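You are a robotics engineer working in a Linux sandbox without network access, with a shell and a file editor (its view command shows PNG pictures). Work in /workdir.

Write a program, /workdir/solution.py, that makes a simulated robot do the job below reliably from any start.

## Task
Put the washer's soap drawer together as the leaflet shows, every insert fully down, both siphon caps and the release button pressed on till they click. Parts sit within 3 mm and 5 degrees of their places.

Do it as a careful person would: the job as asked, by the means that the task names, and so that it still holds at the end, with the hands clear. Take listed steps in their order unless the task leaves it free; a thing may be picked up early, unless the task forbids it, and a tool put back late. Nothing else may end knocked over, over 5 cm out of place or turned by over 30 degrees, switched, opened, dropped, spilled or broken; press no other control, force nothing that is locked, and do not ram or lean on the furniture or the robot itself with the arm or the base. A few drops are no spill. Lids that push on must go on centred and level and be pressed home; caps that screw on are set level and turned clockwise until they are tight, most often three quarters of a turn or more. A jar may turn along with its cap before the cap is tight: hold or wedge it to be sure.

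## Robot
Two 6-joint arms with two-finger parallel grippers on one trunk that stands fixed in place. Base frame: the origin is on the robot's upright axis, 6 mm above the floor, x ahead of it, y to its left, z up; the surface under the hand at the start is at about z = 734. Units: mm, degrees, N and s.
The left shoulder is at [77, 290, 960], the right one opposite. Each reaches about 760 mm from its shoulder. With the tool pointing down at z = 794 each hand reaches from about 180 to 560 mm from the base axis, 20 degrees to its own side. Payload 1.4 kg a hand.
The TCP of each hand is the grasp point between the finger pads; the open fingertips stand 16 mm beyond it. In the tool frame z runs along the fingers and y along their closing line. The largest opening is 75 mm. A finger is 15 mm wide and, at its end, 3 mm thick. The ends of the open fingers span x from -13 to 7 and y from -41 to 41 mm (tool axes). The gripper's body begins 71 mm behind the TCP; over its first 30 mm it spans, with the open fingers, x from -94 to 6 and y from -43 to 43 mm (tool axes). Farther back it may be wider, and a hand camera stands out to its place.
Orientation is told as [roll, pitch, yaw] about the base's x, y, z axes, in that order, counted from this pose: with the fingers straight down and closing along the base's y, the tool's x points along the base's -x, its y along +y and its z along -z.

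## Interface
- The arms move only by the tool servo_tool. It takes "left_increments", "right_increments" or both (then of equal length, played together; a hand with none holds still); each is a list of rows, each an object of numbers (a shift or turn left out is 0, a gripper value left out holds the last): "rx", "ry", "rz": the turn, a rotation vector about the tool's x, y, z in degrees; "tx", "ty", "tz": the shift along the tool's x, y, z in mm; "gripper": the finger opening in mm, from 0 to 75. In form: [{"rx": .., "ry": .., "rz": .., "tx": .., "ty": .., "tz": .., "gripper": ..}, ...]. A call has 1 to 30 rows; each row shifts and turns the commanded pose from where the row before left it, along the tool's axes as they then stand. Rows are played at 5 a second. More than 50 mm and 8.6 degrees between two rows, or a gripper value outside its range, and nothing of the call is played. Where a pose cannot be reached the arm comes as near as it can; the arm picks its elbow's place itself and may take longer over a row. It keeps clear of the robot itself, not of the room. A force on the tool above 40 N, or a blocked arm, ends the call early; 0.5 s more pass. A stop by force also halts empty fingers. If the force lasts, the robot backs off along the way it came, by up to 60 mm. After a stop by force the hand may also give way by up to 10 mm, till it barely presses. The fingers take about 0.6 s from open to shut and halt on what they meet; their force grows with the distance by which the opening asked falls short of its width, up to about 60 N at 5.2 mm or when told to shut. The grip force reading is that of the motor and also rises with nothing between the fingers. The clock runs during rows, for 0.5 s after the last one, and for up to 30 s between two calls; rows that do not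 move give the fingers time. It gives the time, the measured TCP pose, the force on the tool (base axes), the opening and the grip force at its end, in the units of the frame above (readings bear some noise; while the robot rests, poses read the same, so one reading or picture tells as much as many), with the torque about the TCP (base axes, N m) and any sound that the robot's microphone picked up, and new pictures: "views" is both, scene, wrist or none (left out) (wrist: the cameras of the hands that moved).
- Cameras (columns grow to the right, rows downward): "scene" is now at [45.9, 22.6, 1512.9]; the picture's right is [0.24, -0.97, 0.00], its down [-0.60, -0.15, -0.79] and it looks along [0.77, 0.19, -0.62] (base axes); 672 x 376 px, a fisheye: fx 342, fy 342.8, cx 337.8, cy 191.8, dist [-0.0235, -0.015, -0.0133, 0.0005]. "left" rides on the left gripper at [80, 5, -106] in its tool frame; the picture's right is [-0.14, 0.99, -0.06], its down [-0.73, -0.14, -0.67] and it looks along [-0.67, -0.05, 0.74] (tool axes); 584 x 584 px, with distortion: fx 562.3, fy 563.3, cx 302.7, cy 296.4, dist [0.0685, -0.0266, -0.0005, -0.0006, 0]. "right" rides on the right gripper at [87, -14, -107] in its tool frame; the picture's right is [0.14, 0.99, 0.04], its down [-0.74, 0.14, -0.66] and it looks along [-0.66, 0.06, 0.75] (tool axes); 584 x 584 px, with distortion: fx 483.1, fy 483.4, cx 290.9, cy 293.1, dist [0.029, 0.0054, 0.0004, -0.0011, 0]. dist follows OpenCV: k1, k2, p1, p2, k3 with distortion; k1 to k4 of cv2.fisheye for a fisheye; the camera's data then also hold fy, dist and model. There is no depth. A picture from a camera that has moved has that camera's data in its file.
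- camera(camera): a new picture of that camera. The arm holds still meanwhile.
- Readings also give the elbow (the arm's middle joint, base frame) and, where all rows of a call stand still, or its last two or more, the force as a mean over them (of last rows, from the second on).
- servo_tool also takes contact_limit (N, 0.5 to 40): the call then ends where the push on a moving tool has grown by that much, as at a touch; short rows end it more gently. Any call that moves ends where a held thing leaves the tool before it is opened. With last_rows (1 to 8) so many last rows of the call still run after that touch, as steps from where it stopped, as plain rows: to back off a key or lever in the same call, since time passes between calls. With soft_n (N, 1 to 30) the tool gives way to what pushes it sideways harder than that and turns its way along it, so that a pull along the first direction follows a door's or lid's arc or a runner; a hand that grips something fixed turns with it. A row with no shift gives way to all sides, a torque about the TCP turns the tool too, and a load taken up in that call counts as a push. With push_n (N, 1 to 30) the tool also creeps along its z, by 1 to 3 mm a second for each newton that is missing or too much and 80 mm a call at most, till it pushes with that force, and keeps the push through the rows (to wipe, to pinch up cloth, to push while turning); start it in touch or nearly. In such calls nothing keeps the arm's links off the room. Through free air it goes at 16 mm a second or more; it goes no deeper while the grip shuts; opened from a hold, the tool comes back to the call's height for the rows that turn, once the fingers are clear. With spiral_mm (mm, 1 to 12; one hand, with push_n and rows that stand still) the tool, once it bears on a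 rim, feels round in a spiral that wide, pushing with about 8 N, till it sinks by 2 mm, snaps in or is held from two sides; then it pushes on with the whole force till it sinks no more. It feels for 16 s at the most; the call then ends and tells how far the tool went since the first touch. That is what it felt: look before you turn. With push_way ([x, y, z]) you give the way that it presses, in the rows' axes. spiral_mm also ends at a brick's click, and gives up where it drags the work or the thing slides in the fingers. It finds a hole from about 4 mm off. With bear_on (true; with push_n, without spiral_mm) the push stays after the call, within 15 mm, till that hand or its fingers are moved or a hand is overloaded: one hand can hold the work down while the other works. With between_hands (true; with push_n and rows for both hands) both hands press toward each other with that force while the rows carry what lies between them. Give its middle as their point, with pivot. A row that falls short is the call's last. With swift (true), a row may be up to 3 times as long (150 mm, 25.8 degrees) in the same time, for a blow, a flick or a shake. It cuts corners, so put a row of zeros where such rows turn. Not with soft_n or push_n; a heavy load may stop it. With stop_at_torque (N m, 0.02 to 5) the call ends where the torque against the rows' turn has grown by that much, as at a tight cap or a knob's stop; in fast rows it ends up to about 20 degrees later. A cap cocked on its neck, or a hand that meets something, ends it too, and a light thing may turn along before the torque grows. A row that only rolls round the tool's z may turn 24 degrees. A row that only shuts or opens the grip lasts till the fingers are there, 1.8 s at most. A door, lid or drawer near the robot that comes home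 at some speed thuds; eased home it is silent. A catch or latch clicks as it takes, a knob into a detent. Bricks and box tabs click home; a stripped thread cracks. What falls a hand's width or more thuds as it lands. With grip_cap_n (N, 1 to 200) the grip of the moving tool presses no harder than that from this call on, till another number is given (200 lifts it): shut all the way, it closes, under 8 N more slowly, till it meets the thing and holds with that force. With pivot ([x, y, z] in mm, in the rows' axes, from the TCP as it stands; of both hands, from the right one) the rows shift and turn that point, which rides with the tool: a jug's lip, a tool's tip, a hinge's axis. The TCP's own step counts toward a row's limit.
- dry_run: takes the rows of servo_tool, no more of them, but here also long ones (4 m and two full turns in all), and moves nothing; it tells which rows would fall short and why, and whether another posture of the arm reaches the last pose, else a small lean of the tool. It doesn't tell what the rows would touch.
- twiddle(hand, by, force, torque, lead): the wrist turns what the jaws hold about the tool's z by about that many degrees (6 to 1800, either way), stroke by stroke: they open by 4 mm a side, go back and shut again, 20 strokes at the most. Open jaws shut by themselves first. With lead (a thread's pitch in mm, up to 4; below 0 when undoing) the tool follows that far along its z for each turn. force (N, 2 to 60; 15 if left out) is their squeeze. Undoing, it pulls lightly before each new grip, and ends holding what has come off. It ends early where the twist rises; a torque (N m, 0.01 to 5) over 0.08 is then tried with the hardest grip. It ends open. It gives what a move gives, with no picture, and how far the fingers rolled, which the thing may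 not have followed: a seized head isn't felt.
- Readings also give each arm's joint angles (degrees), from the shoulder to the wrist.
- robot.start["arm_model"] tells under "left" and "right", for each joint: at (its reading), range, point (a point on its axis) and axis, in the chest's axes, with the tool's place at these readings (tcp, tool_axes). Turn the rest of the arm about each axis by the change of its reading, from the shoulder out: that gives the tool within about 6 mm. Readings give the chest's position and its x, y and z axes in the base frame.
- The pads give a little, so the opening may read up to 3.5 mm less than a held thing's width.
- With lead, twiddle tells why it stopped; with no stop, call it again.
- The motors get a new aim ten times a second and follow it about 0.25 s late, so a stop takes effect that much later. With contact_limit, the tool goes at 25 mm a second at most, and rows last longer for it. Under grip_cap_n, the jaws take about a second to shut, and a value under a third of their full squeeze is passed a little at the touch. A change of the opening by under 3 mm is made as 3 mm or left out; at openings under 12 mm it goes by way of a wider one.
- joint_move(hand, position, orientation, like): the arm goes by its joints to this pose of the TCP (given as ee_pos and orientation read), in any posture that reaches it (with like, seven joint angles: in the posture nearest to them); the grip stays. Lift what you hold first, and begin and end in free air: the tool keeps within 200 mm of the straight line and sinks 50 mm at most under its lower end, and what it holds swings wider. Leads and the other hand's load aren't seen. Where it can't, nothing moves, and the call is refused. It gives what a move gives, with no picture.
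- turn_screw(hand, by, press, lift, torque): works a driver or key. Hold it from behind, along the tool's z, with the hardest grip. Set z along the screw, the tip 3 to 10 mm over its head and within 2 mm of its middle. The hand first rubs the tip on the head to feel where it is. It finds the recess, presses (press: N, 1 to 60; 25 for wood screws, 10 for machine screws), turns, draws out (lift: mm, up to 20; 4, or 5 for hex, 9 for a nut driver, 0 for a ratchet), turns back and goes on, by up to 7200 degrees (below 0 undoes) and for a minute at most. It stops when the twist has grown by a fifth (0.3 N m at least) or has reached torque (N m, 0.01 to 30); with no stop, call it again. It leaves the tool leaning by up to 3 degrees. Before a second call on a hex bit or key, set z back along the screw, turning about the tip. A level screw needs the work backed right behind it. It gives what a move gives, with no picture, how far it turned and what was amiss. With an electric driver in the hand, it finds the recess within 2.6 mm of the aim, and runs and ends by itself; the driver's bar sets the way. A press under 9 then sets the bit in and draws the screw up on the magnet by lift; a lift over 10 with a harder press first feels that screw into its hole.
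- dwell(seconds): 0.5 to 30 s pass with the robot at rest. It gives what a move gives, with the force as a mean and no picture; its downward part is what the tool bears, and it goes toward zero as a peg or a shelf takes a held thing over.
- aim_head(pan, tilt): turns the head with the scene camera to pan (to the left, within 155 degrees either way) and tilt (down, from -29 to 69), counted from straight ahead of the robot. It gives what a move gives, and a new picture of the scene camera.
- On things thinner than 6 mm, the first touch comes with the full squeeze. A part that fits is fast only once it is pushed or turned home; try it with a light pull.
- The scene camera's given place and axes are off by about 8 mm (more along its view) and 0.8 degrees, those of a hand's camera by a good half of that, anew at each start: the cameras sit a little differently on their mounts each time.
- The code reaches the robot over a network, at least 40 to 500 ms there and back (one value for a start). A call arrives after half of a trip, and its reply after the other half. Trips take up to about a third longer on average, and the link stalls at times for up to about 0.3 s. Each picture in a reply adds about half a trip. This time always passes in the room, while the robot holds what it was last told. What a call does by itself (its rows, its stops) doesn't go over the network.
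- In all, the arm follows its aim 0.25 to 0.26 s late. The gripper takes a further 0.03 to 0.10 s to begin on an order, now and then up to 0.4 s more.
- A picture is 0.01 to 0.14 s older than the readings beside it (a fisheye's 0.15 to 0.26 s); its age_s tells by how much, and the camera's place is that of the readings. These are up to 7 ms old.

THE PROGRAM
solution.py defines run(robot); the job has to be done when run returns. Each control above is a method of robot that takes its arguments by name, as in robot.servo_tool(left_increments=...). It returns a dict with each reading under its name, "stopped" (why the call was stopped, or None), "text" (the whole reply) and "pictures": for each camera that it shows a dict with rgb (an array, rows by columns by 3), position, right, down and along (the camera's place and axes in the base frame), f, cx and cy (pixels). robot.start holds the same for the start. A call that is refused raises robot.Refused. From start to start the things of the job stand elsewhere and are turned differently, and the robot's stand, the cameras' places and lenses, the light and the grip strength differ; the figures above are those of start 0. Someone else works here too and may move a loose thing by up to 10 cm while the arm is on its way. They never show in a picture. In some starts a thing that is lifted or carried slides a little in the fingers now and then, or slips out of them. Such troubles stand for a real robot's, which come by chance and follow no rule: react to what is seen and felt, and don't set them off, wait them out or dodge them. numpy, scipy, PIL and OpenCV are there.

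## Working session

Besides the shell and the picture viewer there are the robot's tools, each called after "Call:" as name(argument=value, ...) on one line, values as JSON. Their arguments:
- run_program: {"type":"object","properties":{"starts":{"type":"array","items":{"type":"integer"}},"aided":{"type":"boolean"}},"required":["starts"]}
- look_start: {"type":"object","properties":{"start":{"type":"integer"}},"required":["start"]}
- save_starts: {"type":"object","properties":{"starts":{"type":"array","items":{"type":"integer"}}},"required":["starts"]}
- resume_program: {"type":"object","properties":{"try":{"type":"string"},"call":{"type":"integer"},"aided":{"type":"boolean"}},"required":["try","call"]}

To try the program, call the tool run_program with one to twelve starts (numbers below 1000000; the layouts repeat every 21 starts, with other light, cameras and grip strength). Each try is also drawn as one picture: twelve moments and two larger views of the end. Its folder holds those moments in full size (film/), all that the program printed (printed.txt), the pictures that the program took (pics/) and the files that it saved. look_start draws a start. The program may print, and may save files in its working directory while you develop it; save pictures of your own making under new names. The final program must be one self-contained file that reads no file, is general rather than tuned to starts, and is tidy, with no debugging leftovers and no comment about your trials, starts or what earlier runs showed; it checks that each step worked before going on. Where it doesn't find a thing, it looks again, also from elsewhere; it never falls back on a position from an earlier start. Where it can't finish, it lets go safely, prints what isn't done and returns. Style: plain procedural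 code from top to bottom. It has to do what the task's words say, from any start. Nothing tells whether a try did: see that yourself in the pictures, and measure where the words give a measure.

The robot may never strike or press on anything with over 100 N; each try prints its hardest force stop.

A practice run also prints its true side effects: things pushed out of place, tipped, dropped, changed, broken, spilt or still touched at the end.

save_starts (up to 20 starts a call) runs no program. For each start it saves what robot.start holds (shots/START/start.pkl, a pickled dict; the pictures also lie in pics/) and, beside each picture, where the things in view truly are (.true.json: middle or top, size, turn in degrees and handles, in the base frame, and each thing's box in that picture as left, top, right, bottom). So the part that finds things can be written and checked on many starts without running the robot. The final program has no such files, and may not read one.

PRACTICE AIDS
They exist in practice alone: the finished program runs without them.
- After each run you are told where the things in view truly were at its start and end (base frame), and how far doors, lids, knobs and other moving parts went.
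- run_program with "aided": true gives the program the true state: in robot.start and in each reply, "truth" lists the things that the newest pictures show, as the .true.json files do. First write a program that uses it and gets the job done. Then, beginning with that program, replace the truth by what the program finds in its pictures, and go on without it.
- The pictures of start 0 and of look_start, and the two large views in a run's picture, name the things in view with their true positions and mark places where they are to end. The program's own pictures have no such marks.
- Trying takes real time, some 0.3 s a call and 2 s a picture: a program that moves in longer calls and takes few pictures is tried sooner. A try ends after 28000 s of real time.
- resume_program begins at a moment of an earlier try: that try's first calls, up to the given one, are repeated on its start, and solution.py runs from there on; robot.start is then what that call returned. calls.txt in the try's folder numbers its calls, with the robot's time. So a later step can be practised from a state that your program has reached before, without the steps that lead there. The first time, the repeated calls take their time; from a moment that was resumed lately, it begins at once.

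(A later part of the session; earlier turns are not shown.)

```bash
cd /workdir && wc -l src/*.py && cat src/a_kin.py src/b_vision.py
```

```text
   111 src/a_kin.py
   266 src/b_vision.py
    85 src/c_things.py
   232 src/d_plan.py
   251 src/e_arm.py
   262 src/f_look.py
   295 src/g_find.py
   129 src/h_handle.py
   208 src/i_insert.py
    72 src/z_run.py
  1911 total
import re

import cv2
import numpy as np
from scipy import ndimage
from scipy.spatial.transform import Rotation

# ---------------------------------------------------------------------------
# Poses (4 x 4 matrices; mm and degrees) and the arms' kinematics
# ---------------------------------------------------------------------------
X, Y, Z = np.eye(3)
HANDS = ("left", "right")
SIDE = {"left": 1.0, "right": -1.0}
DOWN = np.diag([-1.0, 1.0, -1.0])
JOINT_LOW = np.array([-140.0, -88.0, 2.0, -88.0, -88.0, -118.0])
JOINT_HIGH = np.array([140.0, 118.0, 175.0, 88.0, 88.0, 118.0])
WRIST_IN_TOOL = np.array([-44.0, 0.0, -166.3])
inv = np.linalg.inv
norm = np.linalg.norm


def unit(v):
    v = np.asarray(v, float)
    return v / np.maximum(norm(v, axis=-1, keepdims=True), 1e-12)


def turn(vector):
    """Rotation matrix of a rotation vector in degrees."""
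    return cv2.Rodrigues(np.radians(np.asarray(vector, float)))[0]


def turn_vector(rotation):
    return Rotation.from_matrix(rotation[:3, :3]).as_rotvec(degrees=True)


def angle_between(a, b):
    return float(np.degrees(np.arccos(np.clip(unit(a) @ unit(b), -1, 1))))


def turn_onto(a, b):
    """The smallest rotation that takes direction a to direction b."""
    axis = np.cross(a, b)
    if norm(axis) < 1e-9:
        axis = np.cross(a, X if abs(unit(a)[0]) < 0.9 else Y)
    return turn(unit(axis) * angle_between(a, b))


def pose(position=(0, 0, 0), rotation=None):
    result = np.eye(4)
    result[:3, 3] = position
    if rotation is not None:
        result[:3, :3] = rotation
    return result


def apply(transform, points):
    return np.asarray(points, float) @ transform[:3, :3].T + transform[:3, 3]


def shifted(transform, vector):
    return pose(vector) @ transform


def forward(hand, q):
    """Tool pose for six joint angles, each counted about the base's own axes."""
    heading = turn(Z * q[0])
    upper = heading @ turn(Y * q[1])
    fore = heading @ turn(Y * (q[1] + q[2] - 90))
    wrist = heading @ turn(Y * (q[1] + q[2] + q[3] - 180))
    rotation = wrist @ turn(X * q[4]) @ turn(Z * q[5]) @ DOWN
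    position = (np.array([60, 300 * SIDE[hand], 960]) + heading @ (20, 0, 0) + upper @ (0, 0, 264)
                + fore @ (245, 0, 60) + wrist @ (0, 0, -74) - rotation @ WRIST_IN_TOOL)
    return pose(position, rotation)


def inverse(hand, tools):
    """Joint angles for one tool pose or a stack of them; NaN beyond the arm's length."""
    rotation = tools[..., :3, :3]
    w = tools[..., :3, 3] + rotation @ WRIST_IN_TOOL - (60, 300 * SIDE[hand], 960)
    heading = np.arctan2(w[..., 1], w[..., 0])
    c, s = np.cos(heading)[..., None], np.sin(heading)[..., None]
    m = rotation @ DOWN
    ahead, left, up = c * m[..., 0, :] + s * m[..., 1, :], c * m[..., 1, :] - s * m[..., 0, :], m[..., 2, :]
    pitch = np.arctan2(ahead[..., 2], up[..., 2])
    sway = -np.arcsin(np.clip(left[..., 2], -1, 1))
    roll = np.arctan2(left[..., 0], left[..., 1])
    out = np.hypot(w[..., 0], w[..., 1]) - 20 + 74 * np.sin(pitch)
    high = w[..., 2] + 74 * np.cos(pitch)
    fore = np.hypot(245, 60)
    cosine = (out ** 2 + high ** 2 - 264 ** 2 - fore ** 2) / (2 * 264 * fore)
    bend = np.arccos(np.where(np.abs(cosine) <= 1, cosine, np.nan))
    shoulder = np.arctan2(out, high) - np.arctan2(fore * np.sin(bend), 264 + fore * np.cos(bend))
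    elbow = bend + np.arctan2(60, 245)
    return np.degrees(np.stack([heading, shoulder, elbow, pitch + np.pi - shoulder - elbow, sway, roll], -1))


def read_pose(reply, hand):
    rotation = Rotation.from_euler("xyz", reply[hand + "_orientation"], degrees=True).as_matrix()
    return pose(reply[hand + "_ee_pos"], rotation @ DOWN)


def jacobian(hand, q):
    """Shift (mm) and turn (degrees) of the tool for one degree of each joint."""
    here = forward(hand, q)
    columns = []
    for step in np.eye(6) * 0.01:
        there = forward(hand, q + step)
        columns.append(np.r_[there[:3, 3] - here[:3, 3], turn_vector(there @ inv(here))] / 0.01)
    return np.array(columns).T


# ---------------------------------------------------------------------------
# Seeing: fitting the edges of a known shape to pictures
# ---------------------------------------------------------------------------
FAR = 9999.0


def inside(shape, points):
    """Which points, given in the shape's own frame, lie in its material."""
    p = points[..., None, :]
    boxes, rounds = shape["boxes"], shape["rounds"]
    in_box = ((p > boxes[:, ::2]) & (p < boxes[:, 1::2])).all(-1).any(-1)
    in_round = ((norm(p[..., :2] - rounds[:, :2], axis=-1) < rounds[:, 2])
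                & (p[..., 2] > rounds[:, 3]) & (p[..., 2] < rounds[:, 4])).any(-1)
    return in_box | in_round


def make_shape(boxes=(), rounds=(), rings=(), spacing=2.0, bevel=0.0):
    """A shape of boxes (x0, x1, y0, y1, z0, z1) and upright cylinders (x, y, radius, z0, z1),
    with points and directions along its edges. Rings (radius, z) are the mouths of bores.
    Rounded edges are seen further in by the bevel."""
    shape = {"boxes": np.array(boxes, float).reshape(-1, 6), "rounds": np.array(rounds, float).reshape(-1, 5)}
    points, tangents = [], []
    for box in shape["boxes"].reshape(-1, 3, 2):
        for along in range(3):
            a, b = (along + 1) % 3, (along + 2) % 3
            length = box[along, 1] - box[along, 0]
            count = max(2, int(length / spacing))
            for u in box[a]:
                for v in box[b]:
                    line = np.zeros((count, 3))
                    line[:, along] = box[along, 0] + (np.arange(count) + 1) * length / (count + 1)
                    line[:, a], line[:, b] = u, v
                    filled = sum(inside(shape, line + 0.05 * (i * np.eye(3)[a] + j * np.eye(3)[b])).astype(int)
                                 for i in (-1, 1) for j in (-1, 1))
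                    points += list(line[filled % 2 == 1])
                    tangents += [np.eye(3)[along]] * int((filled % 2 == 1).sum())
    circles = [(x, y, r, z) for x, y, r, *ends in rounds for z in ends] + [(0, 0, r, z) for r, z in rings]
    for x, y, r, z in circles:
        for a in np.linspace(0, 2 * np.pi, max(12, int(2 * np.pi * r / spacing)), endpoint=False):
            points.append((x + r * np.cos(a), y + r * np.sin(a), z))
            tangents.append((-np.sin(a), np.cos(a), 0))
    low, high = np.min(points, 0), np.max(points, 0)
    cloud = np.random.default_rng(0).uniform(low, high, (400, 3))
    ways = np.array(list(np.ndindex(3, 3, 3))) - 1.0
    inward = unit(inside(shape, np.array(points)[:, None] + 0.1 * ways) @ ways)
    return dict(shape, points=np.array(points), tangents=np.array(tangents), insets=bevel * inward,
                middle=(low + high) / 2, size=high - low, filling=cloud[inside(shape, cloud)][:60])


def blocked(shape, eye, points, grow=-0.08):
    """Which sight lines from the eye to the points pass through the shape (all in its own frame)."""
    rays = points - eye
    rays = np.where(np.abs(rays) < 1e-9, 1e-9, rays)[:, None]
    boxes, rounds = shape["boxes"], shape["rounds"]
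    a, b = (boxes[:, ::2] - grow - eye) / rays, (boxes[:, 1::2] + grow - eye) / rays
    enter, leave = np.minimum(a, b).max(-1), np.maximum(a, b).min(-1)
    hit = (np.maximum(enter, 0) < np.minimum(leave, 1)).any(-1)
    if len(rounds):
        offset = eye[:2] - rounds[:, :2]
        square = (rays[..., :2] ** 2).sum(-1)
        middle = -(rays[..., :2] * offset).sum(-1) / square
        half = np.sqrt(np.maximum(middle ** 2 - ((offset ** 2).sum(-1) - (rounds[:, 2] + grow) ** 2) / square, 0))
        a, b = (rounds[:, 3] - grow - eye[2]) / rays[..., 2], (rounds[:, 4] + grow - eye[2]) / rays[..., 2]
        enter = np.maximum(middle - half, np.minimum(a, b))
        leave = np.minimum(middle + half, np.maximum(a, b))
        hit |= (np.maximum(enter, 0) < np.minimum(leave, 1)).any(-1)
    return hit


def outline(shape, eye):
    """The edge points of a shape, and their directions, that an eye in the shape's frame sees."""
    points, tangents = [shape["points"]], [shape["tangents"]]
    for x, y, r, z0, z1 in shape["rounds"]:
        towards = np.arctan2(eye[1] - y, eye[0] - x)
        spread = np.arccos(min(1, r / max(np.hypot(eye[0] - x, eye[1] - y), 1e-6)))
        heights = np.linspace(z0, z1, int((z1 - z0) / 1.5) + 2)[1:-1]
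        for a in (towards - spread, towards + spread):
            points.append(np.outer(heights, Z) + (x + r * np.cos(a), y + r * np.sin(a), 0))
            tangents.append(np.tile(Z, (len(heights), 1)))
    points, tangents = np.vstack(points), np.vstack(tangents)
    seen = ~blocked(shape, eye, points)
    points[:len(shape["insets"])] += shape["insets"]
    return points[seen], tangents[seen]


def make_view(picture):
    """A picture with its lens, its pose, its contrast gradients and how far each pixel can see."""
    axes = np.array([picture["right"], picture["down"], picture["along"]], float).T
    smooth = cv2.GaussianBlur(picture["rgb"].astype(np.float32), (0, 0), 0.9)
    level = cv2.GaussianBlur(smooth.mean(-1), (0, 0), 6)[..., None] + 15
    return {"pose": pose(picture["position"], Rotation.from_matrix(axes).as_matrix()),
            "focal": np.array([picture["f"], picture.get("fy", picture["f"])]),
            "centre": np.array([picture["cx"], picture["cy"]]),
            "dist": np.array(picture.get("dist", np.zeros(5)), float),
            "fisheye": picture.get("model") == "fisheye",
            "rgb": (smooth + 0.5).astype(np.uint8),
            "gx": cv2.Sobel(smooth, -1, 1, 0, scale=1 / 8) / level,
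            "gy": cv2.Sobel(smooth, -1, 0, 1, scale=1 / 8) / level,
            "range": np.pad(np.full(np.subtract(level.shape[:2], 6), FAR, np.float32), 3)}


def project(view, points):
    local = (np.asarray(points, float) - view["pose"][:3, 3]) @ view["pose"][:3, :3]
    flat = local[..., :2] / np.maximum(local[..., 2:], 1.0)
    r2 = (flat ** 2).sum(-1, keepdims=True) + 1e-12
    k = view["dist"]
    if view["fisheye"]:
        t = np.arctan(np.sqrt(r2))
        flat = flat * t * (1 + t ** 2 * (k[0] + t ** 2 * (k[1] + t ** 2 * (k[2] + t ** 2 * k[3])))) / np.sqrt(r2)
    else:
        r2 = np.minimum(r2, 1.2)
        skew = 2 * np.clip(flat, -1, 1) @ k[[3, 2]]
        flat = flat * (1 + r2 * (k[0] + r2 * (k[1] + r2 * k[4])) + skew[..., None]) + r2 * k[[3, 2]]
    return flat * view["focal"] + view["centre"]


def sight_lines(view, pixels):
    flat = (np.array(pixels, float).reshape(-1, 1, 2) - view["centre"]) / view["focal"]
    undistort = cv2.fisheye.undistortPoints if view["fisheye"] else cv2.undistortPoints
    flat = undistort(flat, np.eye(3), view["dist"]).reshape(-1, 2)
    return unit(np.c_[flat, np.ones(len(flat))] @ view["pose"][:3, :3].T)


def at_height(view, pixels, height):
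    lines, eye = sight_lines(view, pixels), view["pose"][:3, 3]
    return eye + lines * (height - eye[2]) / np.minimum(lines[:, 2:], -1e-3)


def pick_pixels(image, pixels):
    """Nearest-pixel values; beyond the picture those of its border."""
    columns = np.clip(pixels[..., 0] + 0.5, 0, image.shape[1] - 1).astype(int)
    rows = np.clip(pixels[..., 1] + 0.5, 0, image.shape[0] - 1).astype(int)
    return image[rows, columns]


def in_sight(view, points, screens=()):
    """Which points show in the picture, clear of the arms and of the screens (shape, pose)."""
    seen = pick_pixels(view["range"], project(view, points)) > norm(points - view["pose"][:3, 3], axis=-1)
    for shape, place in screens:
        back = inv(place)
        seen &= ~blocked(shape, apply(back, view["pose"][:3, 3]), apply(back, points), 0.3)
    return seen


def edge_normals(view, points, tangents):
    """Pixels of edge points, the edges' normals there, and which edges are not seen end on."""
    pixels = project(view, points)
    along = project(view, points + 0.5 * tangents) - pixels
    broad = np.abs((unit(points - view["pose"][:3, 3]) * tangents).sum(-1)) < 0.97
    return pixels, unit(along)[:, ::-1] * (1, -1), broad


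def clearness(across, along):
    """How clearly the gradients across and along a line show it as an edge, from 0 to 1."""
    clear = np.maximum(across - 0.8 * along - 0.002, 0)
    return clear / (clear + 0.012)


def edge_strength(gx, gy, nx, ny):
    return clearness(np.sqrt(((gx * nx + gy * ny) ** 2).mean(-1)), np.sqrt(((gx * ny - gy * nx) ** 2).mean(-1)))


def match_edges(view, shape, place, reach, screens=()):
    """For each visible edge point, the best picture edge within reach (pixels) across it."""
    own, tangents = outline(shape, apply(inv(place), view["pose"][:3, 3]))
    points = apply(place, own)
    pixels, normals, broad = edge_normals(view, points, tangents @ place[:3, :3].T)
    keep = broad & in_sight(view, points, screens)
    own, pixels, normals = own[keep], pixels[keep], normals[keep]
    if not len(own):
        return own, pixels, normals, np.zeros(0), np.zeros(0)
    steps = np.arange(-np.ceil(2 * reach) - 2, np.ceil(2 * reach) + 3)
    grid = (pixels[:, None] + steps[:, None] * normals[:, None]).astype(np.float32)
    aside = (1.5 * normals[:, None, ::-1] * (1, -1)).astype(np.float32)
    gx, gy = (sum(cv2.remap(view[g], grid + s * aside, None, cv2.INTER_LINEAR) for s in (-1, 0, 1)) / 3
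              for g in ("gx", "gy"))
    profile = edge_strength(gx, gy, normals[:, None, :1], normals[:, None, 1:])
    before, here, after = profile[:, :-2], profile[:, 1:-1], profile[:, 2:]
    merit = here * ((here >= before) & (here > after)) * np.exp(-0.5 * (steps[1:-1] / reach) ** 2)
    best = np.arange(len(own)), merit.argmax(1)
    bend = np.minimum(before[best] - 2 * here[best] + after[best], -1e-6)
    offset = steps[1:-1][best[1]] + np.clip(0.5 * (before[best] - after[best]) / bend, -0.5, 0.5)
    return own, pixels + offset[:, None] * normals, normals, here[best] * (merit[best] > 0.02), offset


def nudged(place, step, pivot):
    """A pose shifted by step[:3] and turned by step[3:] about the pivot."""
    rotation = turn(step[3:])
    return pose(pivot + step[:3] - rotation @ pivot, rotation) @ place


def difference(place, other, pivot):
    """The step that nudges the other pose onto this one."""
    change = place @ inv(other)
    return np.r_[apply(change, pivot) - pivot, turn_vector(change)]


def trust(spreads, axes=np.eye(3)):
    """Information matrix for spreads of shift and turn along the given axes."""
    both = np.kron(np.eye(2), axes)
    return both @ np.diag(1.0 / np.square(np.asarray(spreads, float))) @ both.T


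def fit_edges(views, shape, place, belief, reaches=(5, 3, 2, 1.5, 1.5), screens=(), expected=None, pivot=None):
    """Move a shape till its edges lie on those of the pictures, held to the expected pose by the belief.
    Gives the pose, the share of its visible edges that the pictures confirm, their number,
    and the information that they give about the pose."""
    expected = place if expected is None else expected
    pivot = apply(expected, shape["points"].mean(0)) if pivot is None else pivot
    information = np.zeros((6, 6))
    for reach in reaches:
        matches = [match_edges(view, shape, place, reach, screens) for view in views]
        for _ in range(3):
            information, pull = np.zeros((6, 6)), -belief @ difference(place, expected, pivot)
            for view, (own, found, normals, strength, _) in zip(views, matches):
                points = apply(place, own)
                pixels = project(view, points)
                slope = np.stack([((project(view, points + 0.1 * e) - pixels) * normals).sum(1) * 10
                                  for e in np.eye(3)], 1)
                slope = np.c_[slope, np.radians(np.cross(points - pivot, slope))]
                miss = ((found - pixels) * normals).sum(1)
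                weight = 0.5 * strength / (1 + (miss / (0.7 * reach)) ** 2) ** 2
                information += slope.T @ (slope * weight[:, None])
                pull += slope.T @ (weight * miss)
            place = nudged(place, np.linalg.solve(information + belief, pull), pivot)
    checks = [match_edges(view, shape, place, 1.5, screens)[3:] for view in views]
    agreement = np.concatenate([strength * np.exp(-0.5 * (offset / 1.2) ** 2) for strength, offset in checks])
    return {"pose": place, "score": agreement.sum() / (len(agreement) + 5), "count": len(agreement),
            "information": information, "pivot": pivot}


def edge_maps(view, blur):
    """Edge strength for eight directions, smeared over about so many pixels, above the local average."""
    if view.get("blur") != blur:
        gx, gy, free = view["gx"], view["gy"], view["range"] == FAR
        xx, xy, yy = (cv2.transform(product, np.full((1, 3), 1 / 3)) for product in (gx * gx, gx * gy, gy * gy))
        across = [np.sqrt(np.abs(c * c * xx + 2 * c * s * xy + s * s * yy))
                  for c, s in (turn(Z * 22.5 * i)[:2, 0].tolist() for i in range(8))]
        spot, maps = cv2.getStructuringElement(cv2.MORPH_ELLIPSE, (2 * (blur // 2) + 1,) * 2), []
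        for i in range(8):
            wide = cv2.GaussianBlur(cv2.dilate(clearness(across[i], across[i - 4]) * free, spot), (0, 0), 0.5 * blur)
            maps.append((120 * (wide - 0.5 * cv2.blur(wide, (41, 41))) * free).astype(np.int8))
        view.update(blur=blur, maps=np.stack(maps, -1))
    return view["maps"]


def score_shifts(view, shape, place, shifts, blur, most=150):
    """How well a shape's edges agree with a picture for each of many shifts of its pose."""
    own, tangents = outline(shape, apply(inv(place), view["pose"][:3, 3]))
    some = np.linspace(0, len(own) - 1, min(most, len(own))).astype(int)
    points = apply(place, own[some])
    _, normals, broad = edge_normals(view, points, tangents[some] @ place[:3, :3].T)
    bins = np.round(np.arctan2(normals[broad, 1], normals[broad, 0]) * 8 / np.pi).astype(int) % 8
    maps = edge_maps(view, blur)
    pixels = project(view, points[broad] + shifts[:, None])
    pixels = np.clip(pixels + 0.5, 0, (maps.shape[1] - 1, maps.shape[0] - 1)).astype(int)
    return maps[pixels[..., 1], pixels[..., 0], bins].sum(1) / (120 * max(len(bins), 1))


def shift_grid(radius, step, first=X, second=Y):
    line = np.arange(-int(radius / step), int(radius / step) + 1) * step
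    a, b = (g.ravel() for g in np.meshgrid(line, line))
    near = np.hypot(a, b) <= radius + 1e-6
    return np.outer(a[near], first) + np.outer(b[near], second)
```

```bash
cd /workdir && cat src/c_things.py src/d_plan.py
```

```text
# ---------------------------------------------------------------------------
# The drawer and its parts. The drawer's frame has its origin under the middle
# of the body, x towards the button's tab and y towards the lane with the tubes.
# A part's frame lies in the middle of its underside, with the drawer's axes
# when the part is in its place.
# ---------------------------------------------------------------------------
def mirrored(boxes):
    return list(boxes) + [(x0, x1, -y1, -y0, z0, z1) for x0, x1, y0, y1, z0, z1 in boxes]


def rib_pair(x, lane):
    return [(x - 1.5, x + 1.5, *sorted((lane * y, lane * (y + 4))), 3, 44) for y in (1.5, 53)]


LANE = 29.25
BOARD_THICKNESS = 12.0
DRAWER_BOXES = ([(-110, 110, -60, 60, 0, 3), (-110, -107, -60, 60, 3, 48), (107, 110, -60, 60, 3, 48),
                 (-107, 107, -1.5, 1.5, 3, 48), (-114.1, -110, -20, 20, 0, 48), (-117.1, -114.1, -30, 30, 0, 48),
                 (110, 140, -12, 12, 30, 36), (11.6, 107, 1.5, 5.5, 38, 41.5), (11.6, 107, 53, 57, 38, 41.5)]
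                + mirrored([(-107, 107, 57, 60, 3, 48)]) + rib_pair(-3.5, 1) + rib_pair(3.5, 1)
                + rib_pair(-28.5, -1) + rib_pair(-21.5, -1) + rib_pair(60.6, -1))
DRAWER_ROUNDS = [(-58, LANE, 9, 3, 7), (-58, LANE, 4.5, 7, 29), (65, LANE, 9, 3, 7), (65, LANE, 4.5, 7, 29),
                 (128, 0, 4, 36, 45)]
BLOCKS = mirrored([(-90, -50, 60.6, 70.6, 0, 12), (50, 90, 60.6, 70.6, 0, 12), (110.6, 120.6, 25, 50, 0, 12)])
RACKS = [(x, x + 8, y - 30, y + 30, 0, 14) for x in (-230, -218) for y in (-25, 80)]
BOARD_BOX = (-350, 350, -80, 160, -BOARD_THICKNESS, 0)

DRAWER = make_shape(DRAWER_BOXES + BLOCKS, DRAWER_ROUNDS, spacing=2.5)
STATION = make_shape(DRAWER_BOXES + BLOCKS + RACKS + [BOARD_BOX], DRAWER_ROUNDS, spacing=3.5)
FIXTURES = make_shape(BLOCKS + RACKS, spacing=20)
GROUND = make_shape([BOARD_BOX, (-900, 900, -600, 600, -300, -BOARD_THICKNESS)], spacing=300)
LEAFLET_LEAN = 25.0
LEAFLET = make_shape([(-210, 210, 0, 3, 0, 297)], spacing=8)

CAP = make_shape(rounds=[(0, 0, 8, 0, 28)], rings=[(4.75, 0)], spacing=1.2, bevel=0.25)
BUTTON = make_shape(rounds=[(0, 0, 10, 0, 14)], rings=[(4.0, 0)], spacing=1.2, bevel=0.5)
DIVIDER, GATE = (make_shape([(-1.5, 1.5, -27.25, 27.25, 0, height), (-1.5, 1.5, -12, 12, height, 62)], spacing=1.5, bevel=0.18)
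                 for height in (44, 38))
STRAINER = make_shape([(-21.8, 21.8, -27.25, 27.25, 0, 2), (-21.8, -18.8, -27.25, 27.25, 2, 36),
                       (18.8, 21.8, -27.25, 27.25, 2, 36), (-2, 2, -24.25, 24.25, 32, 36), (-2, 2, -12, 12, 36, 62)]
                      + mirrored([(-18.8, 18.8, 24.25, 27.25, 2, 36)]), bevel=0.45)
GRILLE = make_shape([(-16, 16, -6, 6, 5, 23)] + mirrored([(-50.5, 50.5, 19, 27.25, 0, 5)])
                    + [(x0, x1, -19, 19, 0, 5) for x0, x1 in
                       ((-50.5, -44), (-40, -36), (-32, -28), (-24, 24), (28, 32), (36, 40), (44, 50.5))])
PANEL = make_shape([(-14, 0, -75, 75, 0, 66), (0, 7, -35, 35, 48, 53)]
                   + mirrored([(0, 7, 30.8, 35, 0, 48), (4, 7, 22, 30.8, 0, 48)]), bevel=0.75)

HALF_TURNS = [pose(rotation=turn(Z * a)) for a in (0, 180)]
ALL_TURNS = [pose(rotation=turn(Z * a)) for a in range(0, 360, 15)]
UPRIGHT, ON_SIDE, UPSIDE_DOWN = np.eye(3), turn(Y * 90), turn(Y * 180)

# alike: turns that leave the part the same. rests: how it can lie on the table.
# grips: (point, closing direction, width, reluctance) of the ways to take it.
# spares: by how much the fingers may open wider; over the panel so little that one comes down on its channel.
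KINDS = {
    "cap": {"shape": CAP, "colour": "blue", "alike": ALL_TURNS, "rests": [ON_SIDE, UPRIGHT, UPSIDE_DOWN],
            "grips": [((0, 0, 19), Y, 16, 0), ((0, 0, 11), Y, 16, 0.6), ((0, 0, 14), Z, 28, 1.5)]},
    "button": {"shape": BUTTON, "colour": "warm", "alike": ALL_TURNS, "rests": [UPRIGHT, ON_SIDE, UPSIDE_DOWN],
               "grips": [((0, 0, 8.5), Y, 20, 0), ((0, 0, 5.5), Y, 20, 0.3), ((0, 0, 7), Z, 14, 1.5)]},
    "divider": {"shape": DIVIDER, "colour": "grey", "alike": HALF_TURNS, "rests": [UPRIGHT, ON_SIDE],
                "grips": [((0, 0, 52), X, 3, 0), ((0, 0, 53), Y, 24, 4), ((0, 0, 27), Y, 54.5, 3)]},
    "grille": {"shape": GRILLE, "colour": "blue", "alike": HALF_TURNS, "rests": [UPRIGHT],
               "grips": [((0, 0, 16), Y, 12, 0), ((0, 0, 16), X, 32, 1)]},
    "strainer": {"shape": STRAINER, "colour": "warm", "alike": HALF_TURNS, "rests": [UPRIGHT, ON_SIDE, turn(X * 90)],
                 "grips": [((0, 0, 51), X, 4, 0), ((0, 0, 52), Y, 24, 4)]},
    "panel": {"shape": PANEL, "colour": "grey", "alike": HALF_TURNS[:1], "rests": [UPRIGHT, ON_SIDE, turn(Y * -90)],
              "grips": [((-7, 0, 62.5), X, 14, 0), ((-7, 25, 62.5), X, 14, 1.5), ((-7, -25, 62.5), X, 14, 1.5),
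                        ((-7, 50, 60), X, 14, 3), ((-7, -50, 60), X, 14, 3)], "spares": [9]},
}
KINDS["gate"] = dict(KINDS["divider"], shape=GATE, colour="green")

# The leaflet's steps in their order. seat: the part's place in the drawer. mouth: the height at which its underside
# first meets the drawer. It is offered with a tilt over the landing spot, so that its lowest corner enters first,
# and is then pushed towards one guide after the other till it has sunk in so far.
STEPS = [dict(zip(("name", "kind", "seat", "mouth", "tilt", "landing", "guides", "sunk", "snaps"), row)) for row in (
    ("first siphon cap", "cap", (-58, LANE, 7.8), 30.5, (0, 0, 0), (0, 0), [(0, 0)], 4, True),
    ("second siphon cap", "cap", (65, LANE, 7.8), 30.5, (0, 0, 0), (0, 0), [(0, 0)], 4, True),
    ("divider", "divider", (0, LANE, 3.7), 48, (3, 0, 0), (0, 2), [(0, -1.5)], 6, False),
    ("grille", "grille", (56, LANE, 40.2), 48, (3, 1, 0), (-1, 2), [(1, -1.5)], 4.5, False),
    ("liquid gate", "gate", (-25, -LANE, 3.7), 48, (3, 0, 0), (0, 2), [(0, -1.5)], 6, False),
    ("strainer", "strainer", (84.5, -LANE, 3), 48, (3, 3, 0), (-1, 2), [(1.5, -1.5)], 6, False),
    ("release button", "button", (128, 0, 36.5), 45.5, (0, 0, 0), (0, 0), [(0, 0)], 3, True),
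    ("front panel", "panel", (-117.5, 0, 0.8), 48, (5, 0, 0.4), (-2.8, -12), [(1.5, -12), (4, 3), (0, 2)], 7, False))]


# ---------------------------------------------------------------------------
# Planning: the room that an arm needs, and which grips lead to a part's place
# ---------------------------------------------------------------------------
PINCH = np.array([0.5, 0.0, 9.5])
WIDE_OPEN = 75.0
OVER_DRAWER = 64.0
FINGER_BALLS = np.array([(x, r, z, r) for z, r, row in (
    (14, 2, (4.5, -0.5, -5.5)), (8, 2.7, (4, -3.5, -11)), (1, 3.3, (3, -4, -11, -18)), (-7, 4.2, (2, -7, -15, -23)),
    (-17, 6, (0, -10, -20, -30)), (-29, 8.5, (-2, -14, -26, -38)), (-45, 12, (-6, -26, -48)),
    (-58, 13, (-7, -32, -60, -82))) for x in row])
HAND_BALLS = np.array([(x, y, -82, 17) for x in (-10, -44, -78) for y in (-31, 0, 31)]
                      + [(-44, 0, -118, 33), (-44, 0, -166, 48), (20, 0, -115, 12), (50, 0, -115, 12)])
TRUNK = make_shape([(-150, 160, -520, 520, 0, 860), (-150, 110, -380, 380, 0, 1010)], spacing=300)
HANDY_SPOTS = ((330, 0), (340, -140), (340, 140), (380, -300), (380, 300))
GRIP_ANGLES = np.arange(0, 360, 5)
REGRIP_COST = {"cap": 3, "button": 3, "grille": 3, "strainer": 3, "panel": 6, "divider": 10, "gate": 10}

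ARMS = {hand: {} for hand in HANDS}
WORLD = {"parts": [], "views": [], "sightings": [], "casts": {}, "sounds": []}


def hand_balls(hand, gap):
    """Balls (x, y, z, radius) that fill a hand, in its tool frame, the fingertips first."""
    fingers = FINGER_BALLS + (0, gap / 2, 0, 0)
    both = np.stack([fingers, fingers * (1, -1, 1, 1)], 1).reshape(-1, 4)
    return np.vstack([both, HAND_BALLS, np.r_[apply(ARMS[hand]["mount"], (0, 0, -8)), 21]])


def placed_balls(tools, balls):
    centres = balls[..., :3] @ np.swapaxes(tools[..., :3, :3], -1, -2) + tools[..., None, :3, 3]
    return np.concatenate([centres, np.broadcast_to(balls[..., 3:], centres.shape[:-1] + (1,))], -1)


def arm_balls(hand, q, gap=WIDE_OPEN):
    """Balls that fill a whole arm with what it holds, in the base frame."""
    heading = turn(Z * q[0])
    shoulder = np.array([60, 300 * SIDE[hand], 960]) + heading @ (20, 0, 0)
    elbow = shoulder + heading @ turn(Y * q[1]) @ (0, 0, 264)
    wrist = elbow + heading @ turn(Y * (q[1] + q[2] - 90)) @ (245, 0, 60)
    balls = hand_balls(hand, gap)
    held = ARMS[hand].get("held")
    if held:
        points = KINDS[held["kind"]]["shape"]["points"]
        points = apply(held["in_hand"], points[::len(points) // 40 + 1])
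        balls = np.vstack([balls, np.c_[points, np.ones(len(points))]])
    return np.vstack([placed_balls(forward(hand, q), balls), np.c_[np.linspace(wrist, elbow, 6), np.full(6, 48)]])


def box_distance(boxes, points):
    beyond = np.maximum(boxes[:, ::2] - points[..., None, :], points[..., None, :] - boxes[:, 1::2])
    return (norm(np.maximum(beyond, 0), axis=-1) + np.minimum(beyond.max(-1), 0)).min(-1)


def clearances(balls, obstacles):
    """The free space round each ball, counted up to 40 mm. Obstacles are pairs of shape and pose."""
    free = np.full(balls.shape[:-1], 40.0)
    for shape, place in obstacles:
        boxes = np.vstack([shape["boxes"]] + [(x - r, x + r, y - r, y + r, a, b) for x, y, r, a, b in shape["rounds"]])
        corners = apply(place, shape["points"])
        reach = balls[..., 3:] + 40
        near = ((balls[..., :3] + reach > corners.min(0)) & (balls[..., :3] - reach < corners.max(0))).all(-1)
        distance = box_distance(boxes, apply(inv(place), balls[near][:, :3])) - balls[near][:, 3]
        free[near] = np.minimum(free[near], distance)
    return free


def ball_gap(some, others):
    return (norm(some[:, None, :3] - others[:, :3], axis=-1) - some[:, None, 3] - others[:, 3]).min()


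def others_than(part):
    return [other for other in WORLD["parts"] if other is not part and other["pose"] is not None]


def shapes_besides(part=None):
    return [(KINDS[other["kind"]]["shape"], other["pose"]) for other in others_than(part)]


def screens_for(part):
    """What may hide a part."""
    return [(DRAWER, WORLD["drawer"]), (FIXTURES, WORLD["board"])] + shapes_besides(part)


def obstacles_besides(part=None):
    """All that stands about, except the given part and what the hands hold."""
    return screens_for(part) + [(LEAFLET, WORLD["leaflet"]), (TRUNK, np.eye(4))]


def ground_height(points):
    local = apply(inv(WORLD["board"]), points)[..., :2]
    on_board = ((local > BOARD_BOX[0:4:2]) & (local < BOARD_BOX[1:4:2])).all(-1)
    in_drawer = (np.abs(apply(inv(WORLD["drawer"]), points)[..., :2]) < DRAWER_BOXES[0][1:4:2]).all(-1)
    return WORLD["board"][2, 3] - BOARD_THICKNESS * ~on_board + DRAWER_BOXES[0][5] * in_drawer


def resting(shape, point, rotation):
    """The pose of a shape that rests on the ground with its middle over the point."""
    points = shape["points"] @ rotation.T
    position = point - (points.min(0) + points.max(0)) / 2
    position[2] = ground_height(point) - points[:, 2].min()
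    return pose(position, rotation)


def posture_cost(hand, tools):
    """How awkward tool poses are for an arm; infinite where it cannot take them."""
    q = np.nan_to_num(inverse(hand, tools), nan=999.0)
    room = np.minimum(q - ARMS[hand]["offsets"] - JOINT_LOW, JOINT_HIGH - q + ARMS[hand]["offsets"]).min(-1)
    bend = np.minimum(q[..., 2], q[..., 2] - ARMS[hand]["offsets"][2])
    cost = ((np.maximum(12 - room, 0) / 6) ** 2 + (np.maximum(60 - bend, 0) / 14) ** 2
            + (q[..., 4] / 60) ** 2 + (np.maximum(q[..., 2] - 125, 0) / 15) ** 2)
    wary = placed_balls(tools, np.c_[[WRIST_IN_TOOL, (-44, 0, -82), PINCH, ARMS[hand]["mount"][:3, 3]], (85, 90, 70, 48)])
    off_trunk = (box_distance(TRUNK["boxes"], wary[..., :3]) > wary[..., 3]).all(-1) & (wary[..., 0, 0] > 240)
    return np.where((room > 3) & (bend > 32) & (q[..., 2] < 138) & off_trunk, cost, np.inf)


def grip_table(hand, kind):
    """All grips of a kind of part: tool poses in the part's frame, their widths and their costs."""
    tables = KINDS[kind].setdefault("tables", {})
    if hand not in tables:
        tools, widths, costs = [], [], []
        for point, closing, width, reluctance in KINDS[kind]["grips"]:
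            for y in (closing, -closing):
                for angle in GRIP_ANGLES:
                    z = turn(y * angle) @ (X if closing[2] else -Z)
                    tools.append(pose(point, np.array([np.cross(y, z), y, z]).T) @ pose(-PINCH))
                    widths.append(width)
                    costs.append(reluctance)
        balls = placed_balls(np.array(tools), np.array([hand_balls(hand, width + 3) for width in widths]))
        free = clearances(balls, [(KINDS[kind]["shape"], np.eye(4))]).min(-1)
        tables[hand] = np.array(tools), np.array(widths, float), np.where(free > 1, costs, np.inf)
    return tables[hand]


def room_cost(hand, tools, gaps, obstacles):
    """How cramped tool poses are; infinite where the hand would touch something. Fingertips may touch the ground."""
    shapes = {gap: hand_balls(hand, gap) for gap in set(gaps)}
    balls = placed_balls(tools, np.array([shapes[gap] for gap in gaps]))
    above = clearances(balls, [(GROUND, WORLD["board"])]) + 8 * (np.arange(balls.shape[1]) < 20)
    free = np.minimum(clearances(balls, obstacles), above).min(-1)
    return np.where(free > 1.5, (np.maximum(8 - free, 0) / 3) ** 2 + np.maximum(25 - free, 0) / 50, np.inf)


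def grip_costs(hand, kind, places, obstacles, rise, spare, tilt_weight):
    """Costs (places by grips) of holding a part at these places, coming from so high above
    with the fingers so much wider than the part."""
    grips, widths, own_costs = grip_table(hand, kind)
    tools = np.asarray(places)[:, None] @ grips
    tilt = np.degrees(np.arccos(np.clip(-tools[..., 2, 2], -1, 1)))
    cost = own_costs + tilt_weight * (tilt / 30) ** 2 + 8 * tools[..., 2, 1] ** 2
    cost[(tilt > 62) | (np.abs(tools[..., 2, 1]) > 0.6)] = np.inf
    for height in (0, rise):
        live = np.isfinite(cost)
        cost[live] += 0.5 * posture_cost(hand, pose(Z * height) @ tools[live])
    live = np.isfinite(cost)
    if live.any():
        gaps = np.minimum(np.broadcast_to(widths, cost.shape)[live] + spare, WIDE_OPEN)
        cost[live] += room_cost(hand, tools[live], gaps, obstacles)
    return cost


def stops_for(part, rests):
    """Level places with room round them for setting a part down: for each, all poses that look the same."""
    kind = KINDS[part["kind"]]
    corner = np.array([180.0, -520.0, 0.0])
    grid = corner + 10 * np.moveaxis(np.indices((50, 105, 1)), 0, -1)[:, :, 0]
    grid[..., 2] = heights = ground_height(grid)
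    balls = np.stack([np.concatenate([grid + height * Z, np.full((50, 105, 1), 20)], -1) for height in (8, 35, 60)])
    step = ndimage.maximum_filter(heights, 3) > ndimage.minimum_filter(heights, 3)
    room = np.minimum(clearances(balls, obstacles_besides(part)).min(0) + 20, 25 * ndimage.distance_transform_edt(~step))
    middles, stops = grid[10:40, 10:95].reshape(-1, 3), []
    for rest in rests:
        standing = abs(rest[2, 2]) > 0.9
        for yaw in ALL_TURNS[:24 // len(kind["alike"])] if standing else ALL_TURNS:
            rotation = yaw[:3, :3] @ rest
            footprint = np.unique(np.round((kind["shape"]["points"] - kind["shape"]["middle"]) @ rotation[:2].T / 10), axis=0)
            cells = np.round((middles - corner)[:, None, :2] / 10 + footprint).astype(int)
            free = room[cells[..., 0], cells[..., 1]].min(1)
            merit = 3 * free - 1000 * (free < 20)
            for index in {np.argmax(merit - norm(middles[:, :2] - spot, axis=1)) for spot in HANDY_SPOTS}:
                stops.append(resting(kind["shape"], middles[index], rotation)
                             @ np.array(kind["alike"] if standing or len(kind["alike"]) < 3 else HALF_TURNS))
    return stops


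def levelled(kind, place):
    """A round part's pose, spun about its axis till its y is level."""
    if KINDS[kind]["alike"] is not ALL_TURNS:
        return place
    return place @ pose(rotation=turn(Z * np.degrees(np.arctan2(place[2, 1], place[2, 0]))))


def plan_move(part, step):
    """The first move on the cheapest way of a part to its seat (without a step: out of the way): the hand, the grip,
    the fingers' opening, the part's pose for that grip and where it goes. None if there is no way."""
    kind, obstacles = part["kind"], obstacles_besides(part)
    alike, grips, widths = np.array(KINDS[kind]["alike"]), *grip_table("left", kind)[:2]
    starts, spares = levelled(kind, part["pose"]) @ alike, KINDS[kind].get("spares", [26, 18, 12, 8])
    taking = np.array([[grip_costs(hand, kind, starts, obstacles, 30, spare, 0.3) + (14 / spare) ** 2 - 0.29
                        for spare in spares] for hand in HANDS])
    for hand, grip in part.get("bad grips", ()):
        taking[HANDS.index(hand), :, :, widths == widths[grip]] += 0.7
    onward, targets = np.full((2, len(grips)), np.inf), np.zeros((2, len(grips), 4, 4))
    if step:
        seats, rise = WORLD["drawer"] @ pose(step["seat"]) @ alike, OVER_DRAWER - step["seat"][2]
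        seating = np.array([grip_costs(hand, kind, pose(4 * Z) @ seats, obstacles, rise, 7, 1.5) for hand in HANDS])
        onward, targets = seating.min(1), seats[seating.argmin(1)]
    final = np.ones(onward.shape, bool)
    if (taking.min((1, 2)) + onward).min() > REGRIP_COST[kind] + 1 and np.isfinite(taking).any():
        stout = kind in ("cap", "button", "strainer")
        stops = stops_for(part, KINDS[kind]["rests"] if len(alike) > 2 or part["pose"][2, 2] < 0.7 else [UPRIGHT])
        places, stop_of = np.vstack(stops), np.repeat(np.arange(len(stops)), [len(stop) for stop in stops])
        picking = np.array([grip_costs(hand, kind, places, obstacles, 30, 20, 0.3) for hand in HANDS])
        # A stout part rights itself when it is let go leaning a little.
        leans = np.arange(-2, 3) if stout else np.zeros(1, int)
        neighbours = np.array([np.roll(np.arange(len(grips)).reshape(-1, len(GRIP_ANGLES)), -lean, -1).ravel() for lean in leans])
        putting = np.array([picking[..., some] + 0.25 * lean ** 2 for lean, some in zip(leans, neighbours)])
        for _ in range(4):
            from_stop = np.array([np.inf if step or norm((stop[0] - part["pose"])[:2, 3]) < 60 else 0.0 for stop in stops])
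            np.minimum.at(from_stop, stop_of, (picking + onward[:, None]).min((0, 2)))
            by_stop = putting.min(0) + from_stop[stop_of][:, None] + REGRIP_COST[kind]
            for h, g in np.argwhere(by_stop.min(1) < onward - 1e-6):
                best = by_stop[h, :, g].argmin()
                leaning = grips[neighbours[putting[:, h, best, g].argmin(), g]]
                onward[h, g], targets[h, g], final[h, g] = by_stop[h, best, g], places[best] @ leaning @ inv(grips[g]), False
    total = taking + onward[:, None, None]
    h, spare, start, g = np.unravel_index(total.argmin(), total.shape)
    if not np.isfinite(total.min()):
        return None
    return {"hand": HANDS[h], "grip": g, "opening": min(widths[g] + spares[spare], WIDE_OPEN),
            "start": starts[start], "target": targets[h, g], "final": final[h, g], "cost": total.min()}
```

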